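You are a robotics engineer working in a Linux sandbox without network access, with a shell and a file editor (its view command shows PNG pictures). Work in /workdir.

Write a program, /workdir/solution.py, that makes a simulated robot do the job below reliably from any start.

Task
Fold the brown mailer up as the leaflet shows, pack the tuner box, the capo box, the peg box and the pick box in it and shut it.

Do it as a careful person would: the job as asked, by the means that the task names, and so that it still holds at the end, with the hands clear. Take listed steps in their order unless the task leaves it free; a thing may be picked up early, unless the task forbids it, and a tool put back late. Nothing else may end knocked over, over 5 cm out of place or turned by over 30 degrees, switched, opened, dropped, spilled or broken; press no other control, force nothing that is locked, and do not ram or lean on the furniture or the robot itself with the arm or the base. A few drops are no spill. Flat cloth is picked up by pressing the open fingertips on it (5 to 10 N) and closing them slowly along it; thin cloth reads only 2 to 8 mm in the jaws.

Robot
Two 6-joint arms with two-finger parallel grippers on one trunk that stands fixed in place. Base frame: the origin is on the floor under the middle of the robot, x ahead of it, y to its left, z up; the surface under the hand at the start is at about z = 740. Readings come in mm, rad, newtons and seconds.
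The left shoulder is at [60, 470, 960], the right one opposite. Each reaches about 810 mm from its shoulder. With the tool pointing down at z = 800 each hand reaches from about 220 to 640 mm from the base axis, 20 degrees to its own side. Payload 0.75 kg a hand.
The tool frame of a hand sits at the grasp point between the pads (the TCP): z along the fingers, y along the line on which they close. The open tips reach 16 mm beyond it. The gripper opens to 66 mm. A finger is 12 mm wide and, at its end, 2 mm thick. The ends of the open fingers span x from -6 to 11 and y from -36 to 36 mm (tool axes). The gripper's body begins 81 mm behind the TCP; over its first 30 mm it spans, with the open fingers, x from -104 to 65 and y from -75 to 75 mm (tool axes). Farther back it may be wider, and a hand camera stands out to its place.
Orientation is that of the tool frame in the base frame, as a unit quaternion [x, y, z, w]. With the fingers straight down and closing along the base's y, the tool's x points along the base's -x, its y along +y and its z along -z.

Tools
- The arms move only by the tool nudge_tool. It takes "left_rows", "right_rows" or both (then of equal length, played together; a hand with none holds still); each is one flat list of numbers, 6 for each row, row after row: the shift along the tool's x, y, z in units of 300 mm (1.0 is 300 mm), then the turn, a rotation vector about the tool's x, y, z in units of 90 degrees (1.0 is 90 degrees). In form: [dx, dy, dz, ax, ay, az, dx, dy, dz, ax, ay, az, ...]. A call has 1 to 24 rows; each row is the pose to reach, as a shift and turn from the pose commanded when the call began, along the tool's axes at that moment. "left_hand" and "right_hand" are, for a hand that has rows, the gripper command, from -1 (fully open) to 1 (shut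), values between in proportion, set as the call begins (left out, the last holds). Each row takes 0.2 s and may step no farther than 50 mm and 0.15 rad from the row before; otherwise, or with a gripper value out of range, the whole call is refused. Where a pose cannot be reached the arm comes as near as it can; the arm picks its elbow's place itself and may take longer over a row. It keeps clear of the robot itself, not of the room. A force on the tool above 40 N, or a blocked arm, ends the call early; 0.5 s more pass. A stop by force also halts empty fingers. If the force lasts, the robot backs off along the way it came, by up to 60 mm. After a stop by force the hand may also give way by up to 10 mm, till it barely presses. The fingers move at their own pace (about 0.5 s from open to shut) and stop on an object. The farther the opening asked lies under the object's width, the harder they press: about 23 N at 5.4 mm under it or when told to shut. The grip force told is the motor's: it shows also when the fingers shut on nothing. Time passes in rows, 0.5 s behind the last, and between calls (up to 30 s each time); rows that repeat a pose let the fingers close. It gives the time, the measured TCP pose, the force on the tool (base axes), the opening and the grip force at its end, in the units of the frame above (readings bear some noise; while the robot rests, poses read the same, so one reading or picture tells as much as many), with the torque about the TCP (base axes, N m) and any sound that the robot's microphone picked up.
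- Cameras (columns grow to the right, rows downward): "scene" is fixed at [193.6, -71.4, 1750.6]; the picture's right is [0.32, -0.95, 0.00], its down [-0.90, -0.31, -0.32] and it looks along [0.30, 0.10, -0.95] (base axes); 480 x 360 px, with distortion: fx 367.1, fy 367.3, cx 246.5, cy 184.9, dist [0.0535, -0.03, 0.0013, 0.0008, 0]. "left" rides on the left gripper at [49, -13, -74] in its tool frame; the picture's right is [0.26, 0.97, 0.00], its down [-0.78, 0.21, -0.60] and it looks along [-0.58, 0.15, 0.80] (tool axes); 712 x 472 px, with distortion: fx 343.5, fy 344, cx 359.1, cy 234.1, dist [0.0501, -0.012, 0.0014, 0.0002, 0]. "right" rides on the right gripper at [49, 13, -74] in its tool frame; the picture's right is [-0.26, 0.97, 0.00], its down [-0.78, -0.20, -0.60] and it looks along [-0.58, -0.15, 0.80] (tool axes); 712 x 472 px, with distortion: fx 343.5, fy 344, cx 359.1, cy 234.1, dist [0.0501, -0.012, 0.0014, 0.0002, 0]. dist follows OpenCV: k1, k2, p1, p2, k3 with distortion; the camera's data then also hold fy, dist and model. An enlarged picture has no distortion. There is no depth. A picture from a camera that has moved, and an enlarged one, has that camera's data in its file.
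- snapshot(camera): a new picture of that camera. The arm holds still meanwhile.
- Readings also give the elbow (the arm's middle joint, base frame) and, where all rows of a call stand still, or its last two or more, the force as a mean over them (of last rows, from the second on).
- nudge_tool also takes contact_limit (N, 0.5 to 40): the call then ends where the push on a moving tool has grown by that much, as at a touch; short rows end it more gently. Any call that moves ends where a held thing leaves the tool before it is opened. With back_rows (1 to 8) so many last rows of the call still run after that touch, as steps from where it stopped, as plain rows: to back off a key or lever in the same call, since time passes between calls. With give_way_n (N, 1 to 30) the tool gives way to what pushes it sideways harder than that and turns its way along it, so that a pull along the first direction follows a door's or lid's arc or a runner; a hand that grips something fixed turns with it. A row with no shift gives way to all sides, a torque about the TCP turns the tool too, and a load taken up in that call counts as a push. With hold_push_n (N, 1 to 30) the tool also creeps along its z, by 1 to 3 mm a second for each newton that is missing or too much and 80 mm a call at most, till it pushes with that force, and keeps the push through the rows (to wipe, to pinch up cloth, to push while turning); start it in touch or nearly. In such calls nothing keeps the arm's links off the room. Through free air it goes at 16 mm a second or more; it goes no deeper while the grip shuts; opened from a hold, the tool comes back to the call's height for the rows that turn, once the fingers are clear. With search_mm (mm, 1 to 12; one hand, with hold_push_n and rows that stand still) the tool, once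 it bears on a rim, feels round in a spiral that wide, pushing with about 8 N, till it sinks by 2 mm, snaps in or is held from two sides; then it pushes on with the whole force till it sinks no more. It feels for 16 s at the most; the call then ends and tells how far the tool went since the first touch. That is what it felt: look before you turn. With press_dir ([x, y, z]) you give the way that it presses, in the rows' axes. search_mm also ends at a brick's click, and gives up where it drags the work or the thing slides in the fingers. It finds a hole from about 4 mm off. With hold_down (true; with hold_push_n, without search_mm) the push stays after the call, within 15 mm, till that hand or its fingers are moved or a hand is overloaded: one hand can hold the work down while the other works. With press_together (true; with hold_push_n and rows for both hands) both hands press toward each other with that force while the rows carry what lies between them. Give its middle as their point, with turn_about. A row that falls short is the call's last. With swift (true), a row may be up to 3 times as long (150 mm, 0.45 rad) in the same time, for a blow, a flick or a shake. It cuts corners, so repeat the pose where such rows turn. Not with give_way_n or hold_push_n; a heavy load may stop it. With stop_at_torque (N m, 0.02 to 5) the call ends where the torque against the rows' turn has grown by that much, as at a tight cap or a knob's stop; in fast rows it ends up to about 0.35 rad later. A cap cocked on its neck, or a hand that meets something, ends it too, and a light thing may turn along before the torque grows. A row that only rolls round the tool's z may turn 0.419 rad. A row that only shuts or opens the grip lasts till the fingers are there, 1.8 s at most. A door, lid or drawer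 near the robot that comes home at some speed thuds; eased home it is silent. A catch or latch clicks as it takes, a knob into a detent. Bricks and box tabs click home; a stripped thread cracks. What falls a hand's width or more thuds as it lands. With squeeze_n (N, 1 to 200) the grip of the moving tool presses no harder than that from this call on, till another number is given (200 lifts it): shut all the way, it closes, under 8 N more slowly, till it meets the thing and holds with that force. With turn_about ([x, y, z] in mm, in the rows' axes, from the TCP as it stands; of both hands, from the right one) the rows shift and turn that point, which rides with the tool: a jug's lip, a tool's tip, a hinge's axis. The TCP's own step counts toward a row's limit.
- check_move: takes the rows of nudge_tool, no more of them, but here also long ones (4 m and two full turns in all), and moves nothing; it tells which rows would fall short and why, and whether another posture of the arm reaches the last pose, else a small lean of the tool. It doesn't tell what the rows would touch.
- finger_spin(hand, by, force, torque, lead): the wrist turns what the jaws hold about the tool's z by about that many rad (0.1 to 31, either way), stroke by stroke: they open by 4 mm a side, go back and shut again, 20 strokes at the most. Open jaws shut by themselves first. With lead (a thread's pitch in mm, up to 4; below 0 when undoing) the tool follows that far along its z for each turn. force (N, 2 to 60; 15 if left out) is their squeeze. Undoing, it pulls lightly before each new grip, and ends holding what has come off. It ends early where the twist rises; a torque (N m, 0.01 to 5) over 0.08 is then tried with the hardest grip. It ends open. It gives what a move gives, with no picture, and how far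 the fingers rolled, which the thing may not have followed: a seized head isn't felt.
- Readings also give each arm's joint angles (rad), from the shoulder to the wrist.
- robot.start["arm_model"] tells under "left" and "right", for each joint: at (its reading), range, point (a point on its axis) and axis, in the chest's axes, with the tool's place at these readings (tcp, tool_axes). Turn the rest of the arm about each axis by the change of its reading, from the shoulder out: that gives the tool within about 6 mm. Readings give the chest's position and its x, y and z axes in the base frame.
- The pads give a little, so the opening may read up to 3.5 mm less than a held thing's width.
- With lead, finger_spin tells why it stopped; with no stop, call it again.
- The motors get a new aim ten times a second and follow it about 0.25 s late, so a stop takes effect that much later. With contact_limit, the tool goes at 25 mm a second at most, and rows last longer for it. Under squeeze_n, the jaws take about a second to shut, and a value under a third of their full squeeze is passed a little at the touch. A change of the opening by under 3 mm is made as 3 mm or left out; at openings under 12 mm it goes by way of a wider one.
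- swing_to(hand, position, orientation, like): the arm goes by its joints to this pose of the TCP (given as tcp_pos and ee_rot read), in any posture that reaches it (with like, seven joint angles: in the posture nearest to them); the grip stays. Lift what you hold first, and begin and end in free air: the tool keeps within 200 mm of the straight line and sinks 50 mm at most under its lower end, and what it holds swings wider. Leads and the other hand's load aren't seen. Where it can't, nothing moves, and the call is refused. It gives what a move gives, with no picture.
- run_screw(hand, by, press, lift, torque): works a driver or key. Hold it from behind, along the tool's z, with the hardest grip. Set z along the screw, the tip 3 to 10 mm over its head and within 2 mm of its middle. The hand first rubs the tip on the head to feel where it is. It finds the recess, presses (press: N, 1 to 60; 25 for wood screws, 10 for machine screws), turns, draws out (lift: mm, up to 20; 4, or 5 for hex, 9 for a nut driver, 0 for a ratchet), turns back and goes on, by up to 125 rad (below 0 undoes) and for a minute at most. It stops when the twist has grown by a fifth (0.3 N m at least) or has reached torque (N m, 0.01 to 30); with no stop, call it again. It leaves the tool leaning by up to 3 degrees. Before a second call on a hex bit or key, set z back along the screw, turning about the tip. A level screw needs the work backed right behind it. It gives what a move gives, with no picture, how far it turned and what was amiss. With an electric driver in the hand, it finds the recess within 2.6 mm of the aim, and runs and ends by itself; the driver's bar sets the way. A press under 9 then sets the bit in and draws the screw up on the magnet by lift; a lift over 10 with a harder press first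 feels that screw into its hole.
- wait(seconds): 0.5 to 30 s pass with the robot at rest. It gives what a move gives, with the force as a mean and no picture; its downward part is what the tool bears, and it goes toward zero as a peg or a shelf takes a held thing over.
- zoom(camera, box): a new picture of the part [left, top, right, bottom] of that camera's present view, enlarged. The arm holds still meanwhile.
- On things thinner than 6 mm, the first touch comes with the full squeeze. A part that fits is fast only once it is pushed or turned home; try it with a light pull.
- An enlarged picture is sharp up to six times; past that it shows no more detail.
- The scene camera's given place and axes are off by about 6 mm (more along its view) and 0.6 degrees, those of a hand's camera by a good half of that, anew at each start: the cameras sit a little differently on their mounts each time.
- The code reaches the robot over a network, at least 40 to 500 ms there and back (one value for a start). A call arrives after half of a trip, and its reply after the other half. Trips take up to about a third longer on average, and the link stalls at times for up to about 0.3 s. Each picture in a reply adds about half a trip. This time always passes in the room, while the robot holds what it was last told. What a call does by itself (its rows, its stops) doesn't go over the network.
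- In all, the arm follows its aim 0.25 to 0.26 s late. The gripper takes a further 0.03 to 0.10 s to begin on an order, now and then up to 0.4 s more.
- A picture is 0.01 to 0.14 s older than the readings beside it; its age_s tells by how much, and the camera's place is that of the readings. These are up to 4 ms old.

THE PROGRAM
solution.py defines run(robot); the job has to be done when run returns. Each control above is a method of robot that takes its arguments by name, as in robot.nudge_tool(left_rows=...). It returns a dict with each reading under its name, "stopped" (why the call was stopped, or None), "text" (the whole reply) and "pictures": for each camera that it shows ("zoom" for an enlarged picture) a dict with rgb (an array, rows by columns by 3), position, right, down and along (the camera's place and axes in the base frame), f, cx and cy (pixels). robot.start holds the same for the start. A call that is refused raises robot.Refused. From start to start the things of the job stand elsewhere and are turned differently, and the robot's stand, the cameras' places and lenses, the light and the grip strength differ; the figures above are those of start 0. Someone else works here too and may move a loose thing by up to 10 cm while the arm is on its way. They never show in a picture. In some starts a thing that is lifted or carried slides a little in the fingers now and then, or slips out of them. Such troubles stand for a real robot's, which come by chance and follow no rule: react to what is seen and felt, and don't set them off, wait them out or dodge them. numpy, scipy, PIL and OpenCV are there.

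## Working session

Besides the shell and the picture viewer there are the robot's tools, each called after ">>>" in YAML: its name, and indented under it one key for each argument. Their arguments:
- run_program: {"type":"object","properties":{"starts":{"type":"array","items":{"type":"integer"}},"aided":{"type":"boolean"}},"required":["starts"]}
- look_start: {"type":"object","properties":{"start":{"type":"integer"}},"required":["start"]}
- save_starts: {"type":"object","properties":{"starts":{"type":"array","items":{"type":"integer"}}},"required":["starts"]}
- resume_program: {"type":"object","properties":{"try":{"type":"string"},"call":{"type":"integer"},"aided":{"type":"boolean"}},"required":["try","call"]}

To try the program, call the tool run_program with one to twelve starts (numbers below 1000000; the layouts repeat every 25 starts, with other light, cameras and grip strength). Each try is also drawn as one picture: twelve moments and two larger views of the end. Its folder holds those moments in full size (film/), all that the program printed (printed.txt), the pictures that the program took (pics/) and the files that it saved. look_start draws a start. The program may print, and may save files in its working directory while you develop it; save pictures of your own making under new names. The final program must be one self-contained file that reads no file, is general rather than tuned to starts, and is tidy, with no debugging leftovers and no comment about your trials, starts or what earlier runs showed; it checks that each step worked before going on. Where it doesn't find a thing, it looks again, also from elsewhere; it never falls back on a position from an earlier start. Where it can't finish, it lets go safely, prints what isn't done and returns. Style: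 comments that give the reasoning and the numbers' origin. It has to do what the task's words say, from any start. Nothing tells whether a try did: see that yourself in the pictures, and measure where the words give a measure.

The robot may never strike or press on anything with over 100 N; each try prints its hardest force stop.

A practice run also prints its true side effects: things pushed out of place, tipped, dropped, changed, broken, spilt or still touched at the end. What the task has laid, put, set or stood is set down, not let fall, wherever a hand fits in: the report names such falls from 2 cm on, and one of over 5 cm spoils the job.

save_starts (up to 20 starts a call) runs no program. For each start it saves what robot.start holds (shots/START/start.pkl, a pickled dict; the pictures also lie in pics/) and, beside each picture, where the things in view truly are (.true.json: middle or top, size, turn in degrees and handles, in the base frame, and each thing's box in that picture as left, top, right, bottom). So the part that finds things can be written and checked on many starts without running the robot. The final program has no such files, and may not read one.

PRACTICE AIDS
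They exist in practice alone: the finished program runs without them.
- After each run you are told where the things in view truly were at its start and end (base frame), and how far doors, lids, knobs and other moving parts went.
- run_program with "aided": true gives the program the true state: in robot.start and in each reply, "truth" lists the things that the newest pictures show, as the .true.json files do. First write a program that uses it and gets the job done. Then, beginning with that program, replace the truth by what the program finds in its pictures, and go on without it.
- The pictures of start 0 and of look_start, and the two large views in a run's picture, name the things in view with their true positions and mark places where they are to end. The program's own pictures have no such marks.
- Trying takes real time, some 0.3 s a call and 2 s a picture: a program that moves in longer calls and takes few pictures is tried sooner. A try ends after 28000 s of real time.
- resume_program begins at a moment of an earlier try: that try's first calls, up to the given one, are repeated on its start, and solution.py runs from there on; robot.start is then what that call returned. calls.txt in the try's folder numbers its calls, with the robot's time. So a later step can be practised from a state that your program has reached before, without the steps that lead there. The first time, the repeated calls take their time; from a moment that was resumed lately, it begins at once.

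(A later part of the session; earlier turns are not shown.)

```bash
cd /workdir/w; cat src/f_fold.py src/g_sides.py
```

```text
from e_look import *
# --------------------------------------------------------------------------
# Folding. Poses are given in the mailer's axes as for the left hand.
# --------------------------------------------------------------------------
U, V = np.array([1.0, 0, 0]), np.array([0, 1.0, 0])
OPEN, SHUT = 66.0, 0.0
TIP = np.array([2.5, 0, 16])           # the shut fingertips, in the tool's axes
SLIDING = 0.5                          # friction of card on the table
LEVEL, PRESS = -2.5, -13 * UP          # the jaws' tilt with one tip on the card, one on the table
FOR_FRONT = dict(x=350.0, y=45.0, yaw=-10.0)
FOR_BACK = dict(x=360.0, y=20.0, yaw=2.0)


def finger(width, which=1):
    """The inner edge of one fingertip, in the tool's axes."""
    return TIP + [0, which * width / 2, 0]


def leaning(out, back=0.0, jaws=V):
    """Fingers down, the wrist leaning `out` degrees to the hand's side and `back` toward the robot."""
    return frame([sin(back) / cos(back), -sin(out) / cos(out), -1], jaws)


class Folder(Eyes):

    def at(self, side, uvz, R, tip=TIP, push=NO_PUSH):
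        return self.mailer.tcp(side, uvz, R, tip, np.asarray(push, float))

    def slide(self, goal):
        """Drag the mailer with a fingertip each side; they grip it better than the table does."""
        R, press = leaning(30), 4.0
        self.swing({s: [self.at(s, (0, 122, 70), R)] for s in HAND}, jaws={s: SHUT for s in HAND})
        self.move({s: [self.at(s, (0, 122, z), R, push=-f * UP) for z, f in ((10, 0), (CARD, 0), (CARD, press))] for s in HAND})
        start, ways = self.mailer, {s: [] for s in HAND}
        for t in np.linspace(0, 1, 6):
            self.mailer = start.but(**{k: start[k] + t * (goal[k] - start[k]) for k in POSE})
            for s in HAND:
                ways[s].append(self.at(s, (0, 122, CARD), R, push=-press * UP))
        for s, way in ways.items():
            steps = np.diff([pose.p for pose in way], axis=0)
            ways[s] = [Pose(p, R, push + SLIDING * press * step / (np.linalg.norm(step) + 0.1))
                       for (p, R, push), step in zip(way, [steps[0], *steps])]
        self.move(ways, step=8)
        R = leaning(30)
        self.move({s: [self.at(s, (0, 122, z), R) for z in (CARD, 10, 70)] for s in HAND})

    def track(self, **spread):
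        sight = self.mailer_view()
        self.mailer = refine([sight], self.mailer, dict(dict(x=5, y=5, yaw=3), **spread), (12, 8, 5, 3, 3))
        return sight

    def shift(self, by):
        """The mailer has been dragged this far along its own axes."""
        x, y, _ = self.mailer.point(by)
        self.mailer = self.mailer.but(x=x, y=y)

    def note(self, side, tag='', tip=TIP):
        pass

    def hold(self, side, u, v, out=45, force=7):
        """Pin the mailer down with shut fingertips."""
        R = leaning(out)
        self.swing({side: [self.at(side, (u, v, 50), R)]}, jaws={side: SHUT})
        self.move({side: [self.at(side, (u, v, z), R, push=-f * UP) for z, f in ((10, 0), (CARD + 1, 0), (CARD + 1, force))]})

    def lift_off(self, side, by=50):
        p, R, _ = self.arm[side].aim()
        self.move({side: [(p, R), (p + 12 * UP, R), (p + by * UP, R)]})

    def tip_at(self, side, tip=TIP):
        """Where a tool point is, in the mailer's axes as for the left hand."""
        p, R = self.arm[side].pose()
        return self.mailer.local(p + R @ (tip * [1, side, 1])) * [1, side, 1]

    def pinch_pose(self, side, pinned, out, tilt, width, push=NO_PUSH, roll=1, back=0):
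        """The inner fingertip at `pinned`, the outer one farther out and `tilt` degrees up."""
        jaws = out * cos(tilt) + UP * sin(tilt)
        R = frame((out * sin(tilt) - UP * cos(tilt)) * cos(back) + U * sin(back), roll * jaws)
        return self.at(side, pinned + jaws * (width + 2) / 2, R, push=push)

    def take_edge(self, side, crease, out, r, roll, back, most):
        """One fingertip pressed down just behind a flat panel's crease, the other against its cut edge.

        Returns where the first one is. `most` is the tilt that the hand has to be able to reach from there."""
        pinned, wide, snug = np.array([*crease, CARD]) - 5 * out, r + 9, r + 3

        def pose(by, tilt, width, push=NO_PUSH):
            return self.pinch_pose(side, pinned + by, out, tilt, width, push, roll, back)

        way = [pose(z * UP, -4, wide, -f * UP) for z, f in ((80, 0), (10, 0), (1.5, 0), (1.5, 2.5))]
        self.swing({side: way + [pose(0, most, wide - 20)]}, jaws={side: wide})
        self.move({side: way[1:]})
        self.note(side, 'down')
        # Under a firm press the tips can't slide, so the edge is sought first, 4 mm beyond where it should be.
        self.move({side: [pose(1.5 * UP - 4 * out, -4, snug, -2.5 * UP - 2 * out)] * 2}, step=3, jaws={side: snug}, squeeze_n=8.5)
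        self.note(side, 'at edge')
        pinned += out * ((self.tip_at(side) - pinned) @ out - self.arm[side].width / 2 - 1)
        self.move({side: [pose(0, LEVEL, snug, PRESS - 2 * out)]})
        self.note(side, 'pressed')
        return pinned

    def raise_panel(self, side, crease, out, r, angle=0, roll=1, stages=5):
        """Work a panel up until it stands between the shut jaws of one hand."""
        arm, level, press = self.arm[side], LEVEL, PRESS

        def tilt(first, last, width, push, **options):
            steps = np.linspace(first, last, 2 + int(abs(last - first) / 8))[1:]
            self.move({side: [self.pinch_pose(side, pinned, out, t, width, push, roll) for t in steps]}, **options)

        pinned = self.take_edge(side, crease, out, r, roll, 0, 54)
        for _ in range(stages):
            self.grip({side: r - 12 if angle < 8 else SHUT}, squeeze_n=8.5 if angle < 28 else 14)
            self.grip({side: r - 12 if angle < 8 else SHUT})
            self.note(side, 'pinched')
            width = arm.width
            if width < 35:
                break
            if width > r - 6:
                pinned = pinned + out * ((self.tip_at(side) - pinned) @ out - width / 2 - 1)
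            tilt(level, 54, width, press - 3 * out, turn=0.05)
            self.note(side, 'up')
            if arm.width < (r - 14 if angle < 8 else 1):
                return False
            width = arm.width
            tilt(54, 25, width, 0.8 * press, turn=0.05)
            tilt(25, level, min(width + 8, OPEN), 0.8 * press, jaws={side: min(width + 8, OPEN)})
            self.move({side: [self.arm[side].aim()._replace(push=press)]})
            self.note(side, 'level')
            angle += 18
        else:
            return True
        self.move({side: [self.pinch_pose(side, pinned, out, level, CARD, press, roll)]}, squeeze_n=200, step=3)
        self.note(side, 'shut')
        return True

    def fork_pose(self, side, crease, out, angle, r=10, push=NO_PUSH, roll=-1, mailer=None):
        """The jaws astride a panel that stands at this angle, their tips r from its crease."""
        radial = out * cos(angle) + UP * sin(angle)
        R = frame(-radial, roll * (out * sin(angle) - UP * cos(angle)))
        return (mailer or self.mailer).tcp(side, np.array([*crease, HINGE_Z]) + r * radial, R, TIP, np.array(push, float))

    def lid_grip(self, mailer, push=NO_PUSH, short=0, pitch=0, tip=TIP, at=(WALL_U + 88, 72)):
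        """The right hand astride the side edge of the lid, near its crease."""
        R = frame(-(V * cos(26) + U * sin(26)) * cos(pitch) - UP * sin(pitch), UP)
        return mailer.riding(RIGHT, 'lid', at, R, tip + [0, 0, short], mailer.axes() @ push)

    def fold_front(self):
        if not self.raise_panel(LEFT, (-WALL_U, 60), -U, 56.5, roll=-1):
            raise Trouble('front')
        at = self.tip_at(LEFT)
        self.move({LEFT: [self.fork_pose(LEFT, at[:2], -U, a, at[2] + 1.5, -8 * UP) for a in (95, 105, 115, 125, 132, 138)]})
        self.note(LEFT, 'fork')
        self.move({LEFT: [self.fork_pose(LEFT, at[:2], -U, a, at[2] + 1.5, -3 * UP) for a in (125, 110, 95, 82)]}, turn=0.1)
        self.mailer['front'] = 70
        self.note(LEFT, 'forked')
        self.track(x=10, y=10, yaw=5, front=10)
        self.overfold_front()

    def overfold_front(self):
        """One fingertip pins the floor while the other presses the wall down toward it."""
        def pose(tilt, width, press, z=0):
            return self.pinch_pose(LEFT, np.array([-5, 60, CARD + z]), -U, tilt, width, -press * UP, -1)

        self.move({LEFT: [moved(self.arm[LEFT].aim(), 8 * UP)]}, jaws={LEFT: OPEN})
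        self.move({LEFT: [pose(0, OPEN, 0, 7), pose(0, OPEN, 0), pose(0, OPEN, 10), pose(18, OPEN, 10), pose(36, OPEN, 10)]}, step=8)
        self.note(LEFT, 'tilted', finger(68, 1))
        for width in (52, 39, 29):
            self.move({LEFT: [pose(36, width, 10)]}, step=3, jaws={LEFT: width}, squeeze_n=200)
            self.note(LEFT, 'closed', finger(width + 2, 1))
        tilt = 36
        for _ in range(3):
            u, _, z = self.tip_at(LEFT, finger(self.arm[LEFT].width + 2, -1))
            short = 145 - np.degrees(np.arctan2(z - CARD, -WALL_U - u))
            print('short', short)
            if short < 2:
                break
            width, tilt = width - 3.5, tilt - np.clip(short - 5, -3, 3)
            self.move({LEFT: [pose(tilt, width, 11)]}, step=3, jaws={LEFT: width})
            self.note(LEFT, 'more', finger(width + 2, 1))
        self.robot.wait(seconds=8)
        self.note(LEFT, 'held', finger(width + 2, 1))
        self.move({LEFT: [pose(36, 46, 8)]}, step=4, jaws={LEFT: 46})
        self.move({LEFT: [pose(30, OPEN, 8), pose(15, OPEN, 8), pose(0, OPEN, 6), pose(0, OPEN, 0), pose(0, OPEN, 0, 6)]}, jaws={LEFT: OPEN})
        self.mailer['front'] = 87
        self.note(LEFT, 'released', finger(68, 1))
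        self.track(x=10, y=10, yaw=5, front=6)
        self.move({LEFT: [self.fork_pose(LEFT, (-WALL_U, 60), -U, 88, 5)]})
        self.grip({LEFT: SHUT})
        self.note(LEFT, 'gripped')

    def fold_back(self):
        self.shift((self.tip_at(LEFT)[0] + WALL_U) * U)
        at, start = self.tip_at(LEFT), self.mailer

        def fork(angle, lift=0, push=NO_PUSH, r=0):
            p, R, push = self.fork_pose(LEFT, at[:2], -U, angle, at[2] - HINGE_Z + r, push)
            return Pose(p + lift * UP, R, push)

        def scoop(v):
            return self.lid_grip(start, pitch=36, tip=finger(50, -1) - [0, 5, 0], at=(WALL_U + 88 + (v - 72) * 0.3, v))

        def carry(pitch, push=NO_PUSH, **state):
            self.mailer = start.but(**state)
            return self.lid_grip(self.mailer, push, pitch=pitch, tip=finger(50, -1) + [0, 1.5, 0], at=(WALL_U + 88, 68))

        self.move({LEFT: [fork(90), fork(92, 60, UP)]}, step=6)
        self.note(LEFT, 'lifted')
        p, R, _ = scoop(145)
        self.swing({RIGHT: [(p + 70 * UP, R)] + [self.lid_grip(start.but(back=a)) for a in (30, 60, 90, 120)]}, jaws={RIGHT: 50})
        self.move({RIGHT: [scoop(145), scoop(100)]}, step=6)
        self.note(RIGHT, 'under', finger(50, -1))
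        self.move({LEFT: [fork(86)], RIGHT: [carry(10, tipped=19)]}, step=5, turn=0.05)
        self.note(RIGHT, 'carried', finger(50, -1))
        self.grip({LEFT: 34})
        self.move({LEFT: [fork(88, r=80)]})
        R = leaning(8, 27, -V)
        self.swing({LEFT: [start.tcp(LEFT, (15, -10, z), R, TIP) for z in (110, 0)]}, jaws={LEFT: SHUT})
        self.move({LEFT: [start.tcp(LEFT, (15, -10, 30), R, TIP)]})
        self.note(LEFT, 'over')
        for tipped, back, force in ((12, 15, 5), (6, 30, 7), (0, 48, 9)):
            way = {RIGHT: [carry(6, 2 * UP, tipped=tipped, back=back)],
                   LEFT: [start.tcp(LEFT, (15, -10, CARD + 72 * sin(tipped)), R, TIP, -force * UP)]}
            self.move(way, step=4)
            self.note(LEFT, 'break'); self.note(RIGHT, 'break', finger(50, -1))
        self.mailer = start.but(back=56)
        self.move({RIGHT: [self.lid_grip(self.mailer)]}, step=8, jaws={RIGHT: SHUT}, squeeze_n=200)
        self.note(RIGHT, 'gripped')
        if not 1 < self.arm[RIGHT].width < 6:
            raise Trouble('lid missed')
        for a, f in ((66, 1), (76, 2), (86, 4), (96, 6)):
            self.mailer = start.but(back=a)
            self.move({RIGHT: [self.lid_grip(self.mailer, np.array([-2.5, 1, -f]))],
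                       LEFT: [start.tcp(LEFT, (15, -10, CARD), R, TIP, np.array([1, -1, -9]))]}, step=6, turn=0.05)
            self.note(RIGHT, 'up')
        drag = np.array([-2, 0, -6])
        self.move({RIGHT: [self.lid_grip(self.mailer, drag)],
                   LEFT: [start.tcp(LEFT, at, R, TIP) for at in ((15, -10, CARD), (11, -10, 15), (-20, 20, 120))]})
        self.park(LEFT)
        self.note(RIGHT, 'alone')
        for back in (106, 116, 126, 136, 146):
            t = min(1, (back - 96) / 30)
            self.mailer = start.but(back=back, **{k: start[k] + t * (FOR_BACK[k] - start[k]) for k in ('y', 'yaw')})
            self.move({RIGHT: [self.lid_grip(self.mailer, drag, pitch=(106 - back) / 5)]}, step=6, turn=0.05)
            self.note(RIGHT, 'drag')
        self.overview(); self.note(RIGHT, 'drag')
        self.robot.wait(seconds=8)
        self.move({RIGHT: [self.lid_grip(self.mailer.but(back=a), drag * (a - 85) / 50) for a in (130, 115, 100, 87)]})
        self.note(RIGHT, 'back')
        self.mailer['back'] = 86
        self.grip({RIGHT: 30})
        self.move({RIGHT: [self.lid_grip(self.mailer, short=75)]})
        self.note(RIGHT, 'off')
from f_fold import *
# --------------------------------------------------------------------------
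# The ears and the rolled side walls.
# --------------------------------------------------------------------------
PIN = np.array([-11.0, 24.0, 0.0])
ALONG = -3.0


def spot(panel, flat, **angles):
    """Where a point of the flat blank gets to at these fold angles, in the mailer's axes."""
    R, t = Mailer(angles).placed()[panel]
    return R @ flat + t - TABLE * UP


def side_folds(outer, rolled, tag='L'):
    top = rolled * (0.2 + rolled / 600)
    return {'outer' + tag: outer, 'top' + tag: top, 'inner' + tag: rolled - top}


def on_inner_wall(outer, rolled, r, depth=-CARD / 2):
    """A point on the outside of the left inner wall, r from its crease, and the way a finger pushes there."""
    flat, folds = np.array([ALONG, INNER_V + r, depth]), side_folds(outer, rolled)
    at = spot('innerL', flat, **folds)
    return at, spot('innerL', flat + UP, **folds) - at


class Sides(Folder):

    def pin(self, side):
        """Hold the mailer down on its floor, from above and clear of all walls."""
        R = leaning(15, 5, -V)
        way = [self.at(side, PIN + by, R, push=-f * UP)
               for by, f in (([-6, 30, 130], 0), (15 * UP, 0), (CARD * UP, 0), (CARD * UP, 9))]
        self.swing({side: way}, jaws={side: SHUT})
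        self.move({side: way[1:]}, step=14)

    def unpin(self, side):
        now, out = self.arm[side].aim(), self.mailer.axes() @ [-6, 30 * side, 130]
        self.move({side: [moved(now, by) for by in (0, 12 * UP, out)]}, step=20)

    def ear_way(self, side, wall):
        """The way in to an ear, its sweep, and the way out."""
        ear = wall + 'earL'
        if wall == 'front':
            u, jaws, leans = -WALL_U - 27, U, ((0, 47, -3), (150, 45, -5))
        else:
            u, jaws, leans = WALL_U + 30, -V, ((0, 45, -25), (60, 48, 10), (110, 42, 33), (150, 38, 38))
        angles, outs, backs = np.array(leans).T

        def pose(angle, gap=3, push=0):
            flat = np.array([u, EAR_V + 38, -CARD / 2 - gap])
            folds = {wall: self.mailer[wall], ear: angle}
            at = spot(ear, flat, **folds)
            R = leaning(np.interp(angle, angles, outs), np.interp(angle, angles, backs), jaws)
            return self.at(side, at, R, push=push * (spot(ear, flat + UP, **folds) - at))

        back = [pose(a) for a in (130, 110, 90, 72)]
        return ([withdrawn(pose(0, 25), 70), pose(0, 25)], [pose(a, push=1.5) for a in np.linspace(0, 156, 9)],
                back + [withdrawn(back[-1], 70)])

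    def fold_ears(self, side):
        ways = {wall: self.ear_way(side, wall) for wall in ('front', 'back')}
        self.swing({side: [pose for way in ways.values() for part in way for pose in part]}, jaws={side: SHUT})
        for wall, (way_in, sweep, way_out) in ways.items():
            self.move({side: way_in}, step=16, turn=0.1)
            self.note(side, 'at ear')
            self.move({side: sweep}, step=8)
            self.note(side, 'ear')
            self.robot.wait(seconds=6)
            self.mailer[wall + 'ear' + TAG[side]] = 89
            self.mailer[wall] = 70
            self.move({side: way_out}, step=14)

    def stand_walls(self, side):
        """Folding the ears has pushed the end walls outward: push them upright again."""
        ways = {}
        for wall, sign, R, v, r in (('back', 1, leaning(45, -25, -V), 108, 108), ('front', -1, leaning(47, -3, U), 76, 40)):
            flat = np.array([sign * (WALL_U + r), v, 0])
            far, near = (self.at(side, spot(wall, flat - gap * UP, **{wall: angle}), R, push=-f * sign * U)
                         for angle, gap, f in ((66, 28 + 3 * sign, 0), (93, 3, 3)))
            ways[wall] = [withdrawn(far, 105 + 25 * sign), far, near, far, withdrawn(far, 80)]
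        self.swing({side: ways['back'] + ways['front']}, jaws={side: SHUT})
        for wall, way in ways.items():
            self.move({side: way[:2]}, step=16, turn=0.1)
            self.note(side, 'behind wall')
            self.mailer[wall] = 90
            self.move({side: way[2:3]}, step=6)
            self.note(side, 'stood')
            self.mailer[wall] = 86
            self.move({side: way[3:]}, step=16)

    def crease_inner_wall(self, side, times=2):
        """Pinch the flat inner wall between its crease and its edge and tilt it, so that it stays ajar."""
        r = EDGE_V - INNER_V

        def pose(tilt, width, push=PRESS, z=0):
            return self.pinch_pose(side, pinned + z * UP, V, tilt, width, push, -1, 9)

        pinned, wide = self.take_edge(side, (ALONG, INNER_V), V, r, -1, 9, 28), r + 6
        for _ in range(times):
            self.grip({side: r - 12}, squeeze_n=8.5)
            self.note(side, 'pinched')
            width = self.arm[side].width
            self.move({side: [pose(t, width, PRESS - 3 * V) for t in (8, 18, 28)]}, turn=0.05)
            self.note(side, 'up')
            if self.arm[side].width < r - 9:
                raise Trouble('the inner wall slipped from the fingers')
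            self.move({side: [pose(t, wide) for t in (12, LEVEL)]}, jaws={side: wide})
            self.note(side, 'level')
        off = [pose(LEVEL, wide + 4, NO_PUSH, z) for z in (0, 50)]
        self.move({side: off + [moved(off[1], self.mailer.axes() @ [0, 50 * side, 60])]}, step=20, jaws={side: OPEN})
        self.mailer.update(side_folds(0, 10, TAG[side]))

    def raise_side(self, side):
        """Get a finger under the inner wall, grip its edge and raise the whole side by it."""
        width, lean = 26, 47
        lower, R = finger(width + 2, 1), leaning(lean, 0, V)
        plant = [self.at(side, (ALONG, EDGE_V + v, z), R, lower, -f * UP) for v, z, f in ((20, 60, 0), (7, 9, 0), (7, 1.5, 0), (7, 1.5, 2))]

        def held(outer, rolled, push=NO_PUSH, short=0):
            return self.at(side, on_inner_wall(outer, rolled, 45 + short, 0)[0], leaning(min(90 - outer - rolled, lean), 0, V), push=push)

        folds = ((20, 26), (38, 26), (55, 26), (66, 26))
        self.swing({side: plant + [held(*f) for f in folds]}, jaws={side: width})
        self.move({side: plant[1:]})
        self.note(side, 'planted', lower)
        over, pinned = self.mailer.axes() @ V * side, self.arm[-side].aim()
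        self.move({-side: [moved(pinned, by * over, pinned.push + f * over) for by, f in ((0, 5), (16, 5), (15, 0))]}, step=4)
        self.note(-side, 'dragged')
        self.mailer['x'] += 16 * over[0]
        self.mailer['y'] += 16 * over[1]
        self.mailer.update(side_folds(6, 18, TAG[side]))
        self.move({side: [moved(plant[-1], 3 * UP, 2 * UP - over), self.at(side, on_inner_wall(6, 18, 43)[0], R, lower, UP - V)]}, step=6)
        self.note(side, 'under', lower)
        self.mailer.update(side_folds(8, 28, TAG[side]))
        self.grip({side: SHUT}, squeeze_n=200)
        self.note(side, 'gripped')
        if self.arm[side].width < 1:
            raise Trouble('the fingers did not get under the inner wall')
        for f in folds:
            self.mailer.update(side_folds(*f, TAG[side]))
            self.move({side: [held(*f, 2 * on_inner_wall(*f, 45)[1])]}, step=8)
            self.note(side, 'raised')
        self.robot.wait(seconds=3)
        self.mailer.update(side_folds(35, 15, TAG[side]))
        self.move({side: [held(50, 20), held(38, 16)]})
        self.grip({side: 30})
        self.move({side: [held(38, 16, short=50)]}, step=15)
        self.note(side, 'let go')

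    def roll_side(self, side):
        def stage(outer, rolled, r, lean, gap, push=2.5):
            """The inner fingertip on the inner wall, the outer one `gap` off the outer wall."""
            at, normal = on_inner_wall(outer, rolled, r)
            width = min((OUTER_V + CARD / 2 + gap - at[1]) / cos(lean) - 2, 58)
            return self.at(side, at, leaning(lean, 9, -V), finger(width + 2, 1), push * normal), width

        sweep = [(outer, rolled, 44, min(8 + outer / 5, 25), 99)
                 for outer, rolled in ((40, 22), (57, 26), (74, 28), (87, 32), (90, 46), (90, 62), (90, 80))]
        behind = self.at(side, (ALONG, 210, 45), leaning(13, 9, -V), finger(60, 1))
        self.swing({side: [withdrawn(behind, 70), behind] + [stage(*s)[0] for s in sweep] + [self.at(side, (ALONG, 90, 12), leaning(-4, 9, -V))]}, jaws={side: 58})
        self.move({side: [behind]}, step=14)
        self.note(side, 'behind', finger(60, 1))
        for s in sweep:
            self.mailer.update(side_folds(*s[:2], TAG[side]))
            self.move({side: [stage(*s)[0]]}, step=8)
            self.note(side, 'roll', finger(60, 1))
        for s in ((90, 95, 42, 25, 1), (90, 112, 41, 21, 0), (90, 130, 40, 16, 0), None, (90, 150, 42, 7, 0)):
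            if s is None:
                self.unpin(-side)
                self.park(-side)
                continue
            pose, width = stage(*s)
            self.mailer.update(side_folds(*s[:2], TAG[side]))
            self.move({side: [pose]}, step=5, jaws={side: width}, squeeze_n=200)
            self.note(side, 'pinch', finger(width + 2, 1))
            if self.arm[side].pose()[0][2] > pose.p[2] + 8:
                raise Trouble('jam')
        self.seat_tabs(side)

    def seat_tabs(self, side):
        """Squeeze the double wall low down, so that its tabs ride over the floor, then press them into their slots."""
        def pose(width, z, lean=0, press=0):
            return self.at(side, (ALONG, OUTER_V - width / 2, z), leaning(lean, 9, -V), push=-press * UP)

        self.heard = []
        for width in (36, 25, 17):
            self.move({side: [pose(width, 9, 3)]}, step=4, jaws={side: width})
            self.note(side, 'low')
        self.mailer.update(side_folds(90, 180, TAG[side]))
        for _ in range(5):
            self.move({side: [pose(8.5, 10, 4)]}, step=4, jaws={side: SHUT})
            self.grip({side: SHUT})
            self.note(side, 'shut')
            self.move({side: [pose(8.5, 9, 4, 20), pose(8.5, 9, -4, 23), pose(8.5, 9, -4, 23)]}, turn=0.03)
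            self.note(side, 'pressed')
            self.move({side: [pose(8.5, 10, 0)]})
            self.grip({side: 20})
            self.note(side, 'opened')
            if self.heard.count('click') >= 2:
                break
        self.move({side: [pose(8.5, 85)]}, step=14)
        self.note(side, 'off')
```

```bash
cd /workdir/w; cat src/h_boxes.py src/i_lid.py
```

```text
from g_sides import *
# --------------------------------------------------------------------------
# The four boxes. Each has its size and a colour of its own: a direction
# (degrees) in the plane of log(red / green) and log(green / blue), how far
# that may stray, and the least distance from grey. The mailer's brown lies
# at 50 to 68 degrees.
# --------------------------------------------------------------------------
BOXES = {'tuner box': ((34, 58, 20), -138, 22, 0.3), 'pick box': ((34, 52, 18), 83, 12, 0.45),
         'peg box': ((34, 58, 20), 146, 22, 0.22), 'capo box': ((34, 52, 18), 7, 16, 0.4)}
FAN = np.array([[cos(a), sin(a)] for a in range(0, 360, 15)])
CUBE = np.array([[u, v, z] for u in (-0.5, 0.5) for v in (-0.5, 0.5) for z in (-0.5, 0.5)])


class Box(namedtuple('Box', 'middle yaw size')):
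    """A box at rest; its longer level edge runs along its own v."""

    def axes(self):
        return rot_z(np.radians(self.yaw))

    def corners(self):
        return self.middle + (CUBE * self.size) @ self.axes().T


def find_box(sight, name, floor=TABLE, tolerance=0.8):
    """Fit a box's outline to the patch of its colour. Returns None if no patch fits.

    A tolerance of 3 also accepts a box that is half hidden, and only places it roughly."""
    (short, long, thin), hue, stray, least = BOXES[name]
    camera = sight.camera
    a, b = np.moveaxis(-np.diff(np.log(sight.colour + 0.025), axis=2), 2, 0)
    mask = (np.abs(wrap(np.arctan2(b, a) - np.radians(hue))) < np.radians(stray)) & (np.hypot(a, b) > least)
    mask = cv2.medianBlur((mask & (sight.colour.max(2) > 0.15)).astype(np.uint8), 3)
    # The print cuts the patch into pieces; join them.
    _, labels, stats, _ = cv2.connectedComponentsWithStats(cv2.dilate(mask, np.ones((7, 7), np.uint8)))
    best, found = tolerance, None
    for label in 1 + np.argsort(-stats[1:, cv2.CC_STAT_AREA])[:3]:
        pixels = np.argwhere((labels == label) & (mask > 0))[:, ::-1]
        extent = (pixels @ FAN.T).max(0) + 0.3
        ray = view_axes(camera) @ [*(pixels.mean(0) - [camera['cx'], camera['cy']]), camera['f']]
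        mm = (floor + thin / 2 - camera['position'][2]) / ray[2]            # the size of a pixel there
        guess = camera['position'] + mm * ray
        if mm < 0 or len(pixels) * mm ** 2 < 300 or not (150 < guess[0] < 850 and abs(guess[1]) < 600):
            continue
        for size, doubt in (((short, long, thin), 1), ((thin, long, short), 1.6), ((thin, short, long), 1.6)):
            def box(x):
                return Box(np.array([x[0], x[1], floor + size[2] / 2]), x[2], np.array(size, float))

            def misses(x):
                return mm * ((project(camera, box(x).corners()) @ FAN.T).max(0) + x[3] - extent)

            start = min(([*guess[:2], yaw, 0] for yaw in range(-90, 90, 15)), key=lambda x: np.abs(misses(x)).sum())
            fit = least_squares(misses, start, loss='soft_l1', bounds=([-np.inf] * 3 + [-1.5], [np.inf] * 3 + [1.5]))
            miss = np.abs(fit.fun).mean() * doubt / (1.2 + 0.3 * mm)
            if miss < best:
                best, found = miss, box(fit.x)
    find_box.miss = best
    return found


def holding(box, R, up=0, push=NO_PUSH):
    """The fingertips 10 mm below the top of a box, or `up` higher; R is given in the box's axes."""
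    axes = box.axes() @ R
    return Pose(box.middle + (box.size[2] / 2 - 10 + up) * UP - axes @ TIP, axes, push)


def packing_axes(u):
    """The farther back a place in the mailer lies, the more the hand has to lean away from the standing lid."""
    return leaning(0, np.interp(u, (-15, 26), (7, 29)), -V)


class Packer(Sides):

    def __init__(self, robot):
        super().__init__(robot)
        self.boxes, self.packed = {}, []

    def is_clear(self, pose):
        """Does the open hand keep off the robot's deck, the leaflet and the erected mailer?"""
        points = pose.p + HAND_POINTS @ pose.R.T
        u, v, z = self.mailer.local(points).T
        mailer = (np.abs(u) < 62) & (np.abs(v) < 100) & (z < 66) | (np.abs(u - 60) < 14) & (np.abs(v) < 135) & (z < 220)
        deck = (points[:, 0] < DECK_X + 15) & (points[:, 2] < DECK_Z + 15)
        # The leaflet leans back from just behind the farthest things.
        leaflet = points[:, 0] > max(620, pose.p[0] + 40) + 0.4 * (points[:, 2] - TABLE)
        return not (deck | leaflet | mailer & (self.mailer['back'] > 45)).any()

    def search_box(self, name):
        """Roughly where a box is: by the scene camera, else by the hands' cameras from several places."""
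        box = find_box(self.overview(), name, tolerance=3)
        for place in (None, (230, 300, 1030), (420, 260, 1030), (300, 60, 1040), (260, 520, 1030)):
            for side in HAND:
                if box is None and place:
                    self.swing({side: [(np.array(place) * [1.0, side, 1], DOWN)]})
                    box = find_box(self.hand_view(side), name, tolerance=3) or find_box(self.overview(), name, tolerance=3)
                    self.park(side)
                elif box is None:
                    box = find_box(self.hand_view(side), name, tolerance=3)
        if box is None:
            raise Trouble('the %s was not found' % name)
        return box

    def choose_grip(self, side, box, grips, route):
        """The first of the grips (a turn of the box's axes, the tool's axes in them) that allows the whole route."""
        for turn, R in grips:
            turned = box._replace(yaw=box.yaw + turn)
            grasp = holding(turned, R)
            way = [withdrawn(grasp, 80), withdrawn(grasp, 30), grasp, *route(turned, R)]
            q = self.arm[side].joints_for(grasp)
            if q is not None and q[2] > 0.45 and self.is_clear(grasp) and self.arm[side].posture_for(way) is not None:
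                return (turn, R), way
        return None, None

    def take_box(self, side, name, box, grips, route):
        """Look at the box from close by, then grip it. Returns the poses of its route, or None if that failed."""
        arm = self.arm[side]
        for looks in range(5):
            grip, way = self.choose_grip(side, box, grips, route)
            if way is None:
                return None
            grips, across = [grip] + grips, box.size @ np.abs(grip[1][:, 1])
            if looks and steps_between(arm.aim(), way[0], 15, 0.25) == 1 and arm.can_follow(arm.wanted, [arm.aim()] + way):
                break
            self.swing({side: way}, jaws={side: OPEN})
            seen = find_box(self.hand_view(side), name, tolerance=3)
            if seen is None:
                return None
            box = seen._replace(yaw=box.yaw + (seen.yaw - box.yaw + 90) % 180 - 90)
            self.note(side, 'sees %s %s %.0f miss %.2f' % (name, box.middle, box.yaw, find_box.miss))
        else:
            return None
        self.move({side: way[1:3]}, step=12)
        self.note(side, 'down')
        if arm.pose()[0][2] < way[2].p[2] + 5:             # no fingertip has landed on it
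            self.grip({side: SHUT}, squeeze_n=200)
            self.note(side, 'gripped')
            if abs(arm.width + 1 - across) < 4:
                return way[3:]
        self.let_go(side, OPEN)
        return None

    def let_go(self, side, width):
        self.grip({side: width})
        now = self.arm[side].aim()
        self.move({side: [moved(now, 0), withdrawn(now, 80)]}, step=16)

    def carry_box(self, side, route):
        """Take the gripped box along its route and set it down. Returns whether it stayed in the fingers."""
        width = self.arm[side].width
        for part, step in ((route[:-2], 22), (route[-2:], 10)):
            self.move({side: part}, step=step, turn=0.11)
            self.note(side, 'carried')
            if self.arm[side].width < width - 6:
                self.let_go(side, OPEN)
                return False
        self.let_go(side, min(width + (5 if width > 45 else 12), OPEN))
        return True

    def set_aside(self, name, box):
        """Move a box to its side of the table, out of the panels' way and within easy reach."""
        side = LEFT if box.middle[1] > 0 else RIGHT
        spots = [np.array([x, y * side, box.middle[2]]) for y in (405, 490) for x in (400, 500)]
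        spot = next(p for p in spots if all(np.linalg.norm(p - b.middle) > 78 for n, b in self.boxes.items() if n != name))

        def route(start, R):
            end = start._replace(middle=spot, yaw=180 * np.round(start.yaw / 180))
            return [holding(start, R, 30), holding(end, R, 30), holding(end, R, 8), holding(end, R, 0, -1.5 * UP)]

        # Across the box is the safer grip; leaning back adds reach.
        grips = [(turn, rot_z(np.radians(way)) @ leaning(0, back, jaws))
                 for back in (0, 18, 30, 37, 42) for way in (90, 0) for jaws in (V, -V) for turn in (0, 180)]
        way = self.take_box(side, name, box, grips, route)
        done = way is not None and self.carry_box(side, way)
        self.park(side)
        if done:
            self.boxes[name] = box._replace(middle=spot, yaw=0)
        return done

    def clear_table(self):
        """The panels and the hands that fold them need the table up to 345 mm each side."""
        self.boxes = {name: self.search_box(name) for name in BOXES}
        for name in sorted(BOXES, key=lambda n: self.boxes[n].middle[0]):
            for attempt in range(5):
                if attempt:
                    self.boxes[name] = self.search_box(name)
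                x, y, _ = self.boxes[name].middle
                if abs(y) > 345 and x < 540 or self.set_aside(name, self.boxes[name]):
                    break
            else:
                raise Trouble('the %s could not be moved out of the way' % name)

    def put_in(self, side, name, box, u, v):
        """Set a box down in the mailer, its long edges along v. Returns whether that worked."""
        R = packing_axes(u)
        # Only if a box has slipped and fallen into this place does the next one go on top of it.
        under = [self.mailer.local(self.boxes[n].corners()) for n in self.packed]
        floor = max([CARD] + [c[:, 2].max() for c in under if (c[:, :2].min(0) < [u + 15, v + 26]).all() and (c[:, :2].max(0) > [u - 15, v - 26]).all()])

        def route(start, R):
            def over(u, v, z, push=NO_PUSH):
                middle = self.mailer.point([u, v, z + start.size[2] / 2])
                return holding(start._replace(middle=middle, yaw=self.mailer['yaw']), R, 0, push)

            return [holding(start, R, 78), over(-30, 150 * side, 78), over(u - 5, v, 75), over(u, v, floor + 25), over(u, v, floor, -1.5 * UP)]

        way = self.take_box(side, name, box, [(0, R), (180, R)], route)
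        if way is None or not self.carry_box(side, way):
            return False
        told = box._replace(middle=self.mailer.point([u, v, floor + box.size[2] / 2]), yaw=self.mailer['yaw'])
        self.boxes[name] = find_box(self.hand_view(side), name, TABLE + floor) or told
        self.note(side, 'put %s at %s miss %.2f' % (name, self.mailer.local(self.boxes[name].middle), find_box.miss))
        return True

    def push_box(self, side, name, goal):
        """Push a packed box along v with the shut fingertips, which fit in closer to a wall than open ones."""
        box = self.boxes[name]
        u, v, z = self.mailer.local(box.middle)
        R, way = packing_axes(u), np.sign(goal - v)

        def behind(v, gap, push=0):
            return self.at(side, (u, side * (v - way * (box.size[1] / 2 + 6.5 + gap)), z + 1), R, push=push * side * way * V)

        self.move({side: [withdrawn(behind(v, 8), 40), behind(v, 8)]}, step=14, jaws={side: SHUT})
        self.move({side: [behind(goal, 0, 0.3)]}, step=6)
        self.note(side, 'pushed')
        self.move({side: [behind(goal, 6), withdrawn(behind(goal, 6), 85)]}, step=16)
        self.boxes[name] = box._replace(middle=self.mailer.point([u, goal, z]))

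    def leave(self, side):
        """Park a hand; from over the mailer it first goes out past the front of the standing lid."""
        p, R, _ = self.arm[side].aim()
        if np.abs(self.mailer.local(p)[:2]).max() < 150:
            self.move({side: [(self.mailer.point([-35, 150 * side, 125]), R)]}, step=25)
        self.park(side)

    def is_inside(self, box):
        return (np.abs(self.mailer.local(box.middle)[:2]) < [WALL_U - 8, OUTER_V - 15]).all()

    def pack(self):
        """Two rows of two. Open fingers only fit near the middle, so a row's first box is then pushed outward."""
        for u, v, goal in ((26, 17, 41), (26, -22, None), (-15, -17, -41), (-15, 22, None)):
            name = max((n for n in BOXES if n not in self.packed), key=lambda n: (self.boxes[n].middle[1] * v > 0, self.boxes[n].middle[0]))
            for attempt in range(6):
                box = self.boxes[name] = self.search_box(name) if attempt else self.boxes[name]
                if self.is_inside(box):
                    break
                side = LEFT if box.middle[1] > 0 else RIGHT
                if attempt in (2, 4) or box.middle[0] > 600:
                    self.set_aside(name, box)
                    continue
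                done = self.put_in(side, name, box, u, v)
                if done and goal:
                    self.push_box(side, name, goal)
                self.leave(side)
                if done:
                    break
            else:
                raise Trouble('the %s could not be packed' % name)
            self.packed.append(name)
from h_boxes import *
# --------------------------------------------------------------------------
# The lid. Nothing latches it: it is held by its flap and wings pressing on
# the walls. So they are creased no farther than needed, and stay springy.
# --------------------------------------------------------------------------


class Closer(Packer):

    def shift_tray(self, goal):
        """Slide the erected mailer by its side walls."""
        R, start = leaning(4, 9, -V), self.mailer
        v = OUTER_V - 4

        def poses(*steps):
            return {s: [mailer.tcp(s, (ALONG, v, z), R, TIP) for mailer, z in steps] for s in HAND}

        self.mailer = start.but(**goal)
        self.swing(poses((start, 125), (start, 38), (self.mailer, 38)), jaws=dict.fromkeys(HAND, 40))
        self.move(poses((start, 38)), step=14)
        self.grip(dict.fromkeys(HAND, SHUT), squeeze_n=200)
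        self.note(LEFT, 'walls'); self.note(RIGHT, 'walls')
        self.move(poses((self.mailer, 38)), step=6)
        self.grip(dict.fromkeys(HAND, 30))
        self.move(poses((self.mailer, 110)), step=16)

    def crease_flap(self):
        """Take the flap between the jaws and turn it about its crease, which puts no force on the lid."""
        R = frame(-U * cos(52) - V * sin(52), -UP)

        def pose(flap, short=0, push=NO_PUSH):
            return self.mailer.but(flap=flap).riding(LEFT, 'flap', (FLAP_U + 12, 50), R, TIP + [0, 0, short], push)

        turn = [pose(a, 0, -4 * UP) for a in np.linspace(0, 100, 9)]
        self.swing({LEFT: [pose(0, 85), *turn]}, jaws={LEFT: 36})
        self.move({LEFT: [pose(0)]}, step=14)
        self.grip({LEFT: SHUT}, squeeze_n=200)
        self.note(LEFT, 'gripped')
        if not 1 < self.arm[LEFT].width < 6:
            raise Trouble('the fingers missed the flap')
        self.mailer['flap'] = 100
        self.move({LEFT: turn}, step=8)
        self.note(LEFT, 'turned')
        self.mailer['flap'] = 48
        self.move({LEFT: [pose(a) for a in (82, 65, 48)]}, turn=0.1)
        self.grip({LEFT: 22})
        self.move({LEFT: [pose(48, 70)]}, step=16)

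    def on_wing(self, side, wing, lid, down=0, short=0, toe=8):
        """The jaws astride a wing from above, toed in to keep the two hands apart."""
        toe *= wing / 92
        R = frame(-(U * cos(30) + V * sin(30)) * cos(toe) + UP * sin(toe), -UP)
        state = self.mailer.but(wingL=wing, wingR=wing, lid=lid)
        return state.riding(side, 'wing', (LID_U + 73, WING_V + 34), R, TIP + [0, 0, short], -down * UP)

    def tuck_wings(self):
        """Grip both wings, fold them, and lower the lid by them till they are between the side walls."""
        def both(*steps):
            return {side: [self.on_wing(side, *step) for step in steps] for side in HAND}

        rest, lid = min(self.mailer['wingL'], self.mailer['wingR']), self.mailer['lid']
        fold = [(wing, lid, 2) for wing in np.linspace(rest, 93, 7)]
        lower = [(93, a, down) for a, down in zip(np.linspace(lid, 52, 5), (3.5, 2.5, 1.7, 1.3, 1.3))]
        self.swing(both((rest, lid, 0, 85), *fold, *lower), jaws=dict.fromkeys(HAND, 30))
        self.move(both((rest, lid)), step=14)
        self.grip(dict.fromkeys(HAND, SHUT), squeeze_n=200)
        self.note(LEFT, 'gripped'); self.note(RIGHT, 'gripped')
        if not all(1 < arm.width < 6 for arm in self.arm.values()):
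            raise Trouble('the fingers missed a wing')
        for steps in (fold, lower):
            self.mailer.update(wingL=92, wingR=92, lid=steps[-1][1])
            self.move(both(*steps), step=6, turn=0.06)
            self.note(LEFT, 'wings'); self.note(RIGHT, 'wings')
        self.robot.wait(seconds=15)
        # Let go at once, the lid would snap back so far that the wings jump out.
        self.mailer.update(wingL=88, wingR=88, lid=40)
        self.move(both((88, 40, 0, 0, 5)), step=4)
        self.note(LEFT, 'eased'); self.note(RIGHT, 'eased')
        self.grip(dict.fromkeys(HAND, 11))
        self.note(LEFT, 'opened')
        self.move({side: [way[0], moved(way[0], self.mailer.axes() @ [0, 70 * side, 20])]
                   for side, way in both((88, 40, 0, 48, 5)).items()}, step=12)
        self.note(LEFT, 'off')

    def on_panel(self, panel, flat, **folds):
        """A point on the outside of a panel, and the way to push there, in the mailer's axes."""
        folds = dict(self.mailer, x=0, y=0, yaw=0, **folds)
        at = spot(panel, np.array([*flat, -CARD / 2]), **folds)
        return at, spot(panel, np.array([*flat, 1 - CARD / 2]), **folds) - at

    def tuck_flap(self):
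        """The right fingertips, planted behind the mailer, keep it from sliding. Of the left
        ones, one folds the flap in and the other presses the lid down behind it."""
        width, v = 38, -54
        front, rear = (finger(width + 2, which) - [6.5, 0, 0] for which in (1, -1))

        def axes(tilt):
            return frame((U * sin(tilt) - UP * cos(tilt)) * cos(24) - V * sin(24), -U * cos(tilt) - UP * sin(tilt))

        def straddle(lid, flap, tilt, back=0, down=0, up=0):
            at, _ = self.on_panel('flap', (FLAP_U + 34, v), lid=lid, flap=flap)
            return self.at(LEFT, at + up * UP, axes(tilt), front, back * U - down * UP)

        def pressing(lid, tilt, bear, up=0):
            at, inward = self.on_panel('lid', (LID_U + 68, v), lid=lid)
            return self.at(LEFT, at + up * UP, axes(tilt), finger(47, -1) - [6.5, 0, 0], bear * inward)

        R = leaning(44, -24, -V)
        plant = [self.at(RIGHT, (WALL_U + 9 + back, 64 + out, z), R, push=-f * UP)
                 for back, out, z, f in ((14, 45, 55, 0), (6, 6, 12, 0), (1, 0, 3, 0), (0, 0, 3, 11))]
        lid, flap = self.mailer['lid'], self.mailer['flap']
        fold = [straddle(lid, flap, 28), straddle(44, 62, 28, 0.8, 1.3), straddle(46, 80, 28, 2, 1.8),
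                straddle(48, 100, 20, 2.5, 2), straddle(48, 117, 12, 2.2, 2.5)]
        # Friction makes the two tips a firm grip on the corner, so the hand has to turn with the lid.
        entry = [straddle(a, 117, a - 36, 0.5, 3) for a in (55, 62, 69)]
        self.swing({RIGHT: plant, LEFT: [straddle(lid, flap, 28, up=60), *fold, *entry]}, jaws={RIGHT: SHUT, LEFT: width})
        self.move({RIGHT: plant[1:], LEFT: [straddle(lid, flap, 28, up=12)]})
        self.note(RIGHT, 'planted')
        for steps, state in ((fold, (48, 117)), (entry, (69, 117))):
            self.mailer.update(lid=state[0], flap=state[1])
            self.move({LEFT: steps}, step=5)
            self.note(LEFT, 'flap', front); self.note(RIGHT, 'stop')
        self.mailer.update(lid=72, flap=100)
        self.move({LEFT: [pressing(70, 22, 4), pressing(72, 4, 4)]}, step=4, jaws={LEFT: 45})
        self.note(LEFT, 'in', rear)
        self.mailer.update(lid=90, flap=89)
        self.move({LEFT: [pressing(a, 0, 6) for a in (78, 86)]}, step=4)
        self.note(LEFT, 'down', rear)
        self.move({LEFT: [pressing(86, 0, 0, up) for up in (0, 10, 60)], RIGHT: [moved(plant[-1], 0), plant[1], plant[0]]}, step=8)
        self.note(LEFT, 'off')

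    def press_lid(self):
        """Press the lid home near its front edge. Returns how high it then stands there."""
        R, (at, _) = leaning(25, 0, -V), self.on_panel('lid', (FLAP_U - 16, 0), lid=90)
        way = [self.at(LEFT, at + z * UP, R, push=-f * UP) for z, f in ((70, 0), (14, 0), (4, 3), (0, 10))]
        self.swing({LEFT: way}, jaws={LEFT: SHUT})
        self.move({LEFT: way[1:]}, step=8)
        self.note(LEFT, 'pressed')
        self.robot.wait(seconds=8)
        proud = self.tip_at(LEFT)[2] - at[2]
        self.mailer.update(lid=90, flap=90)
        self.move({LEFT: [moved(way[-1], 0), way[1], way[0]]}, step=8)
        self.note(LEFT, 'off')
        return proud
```

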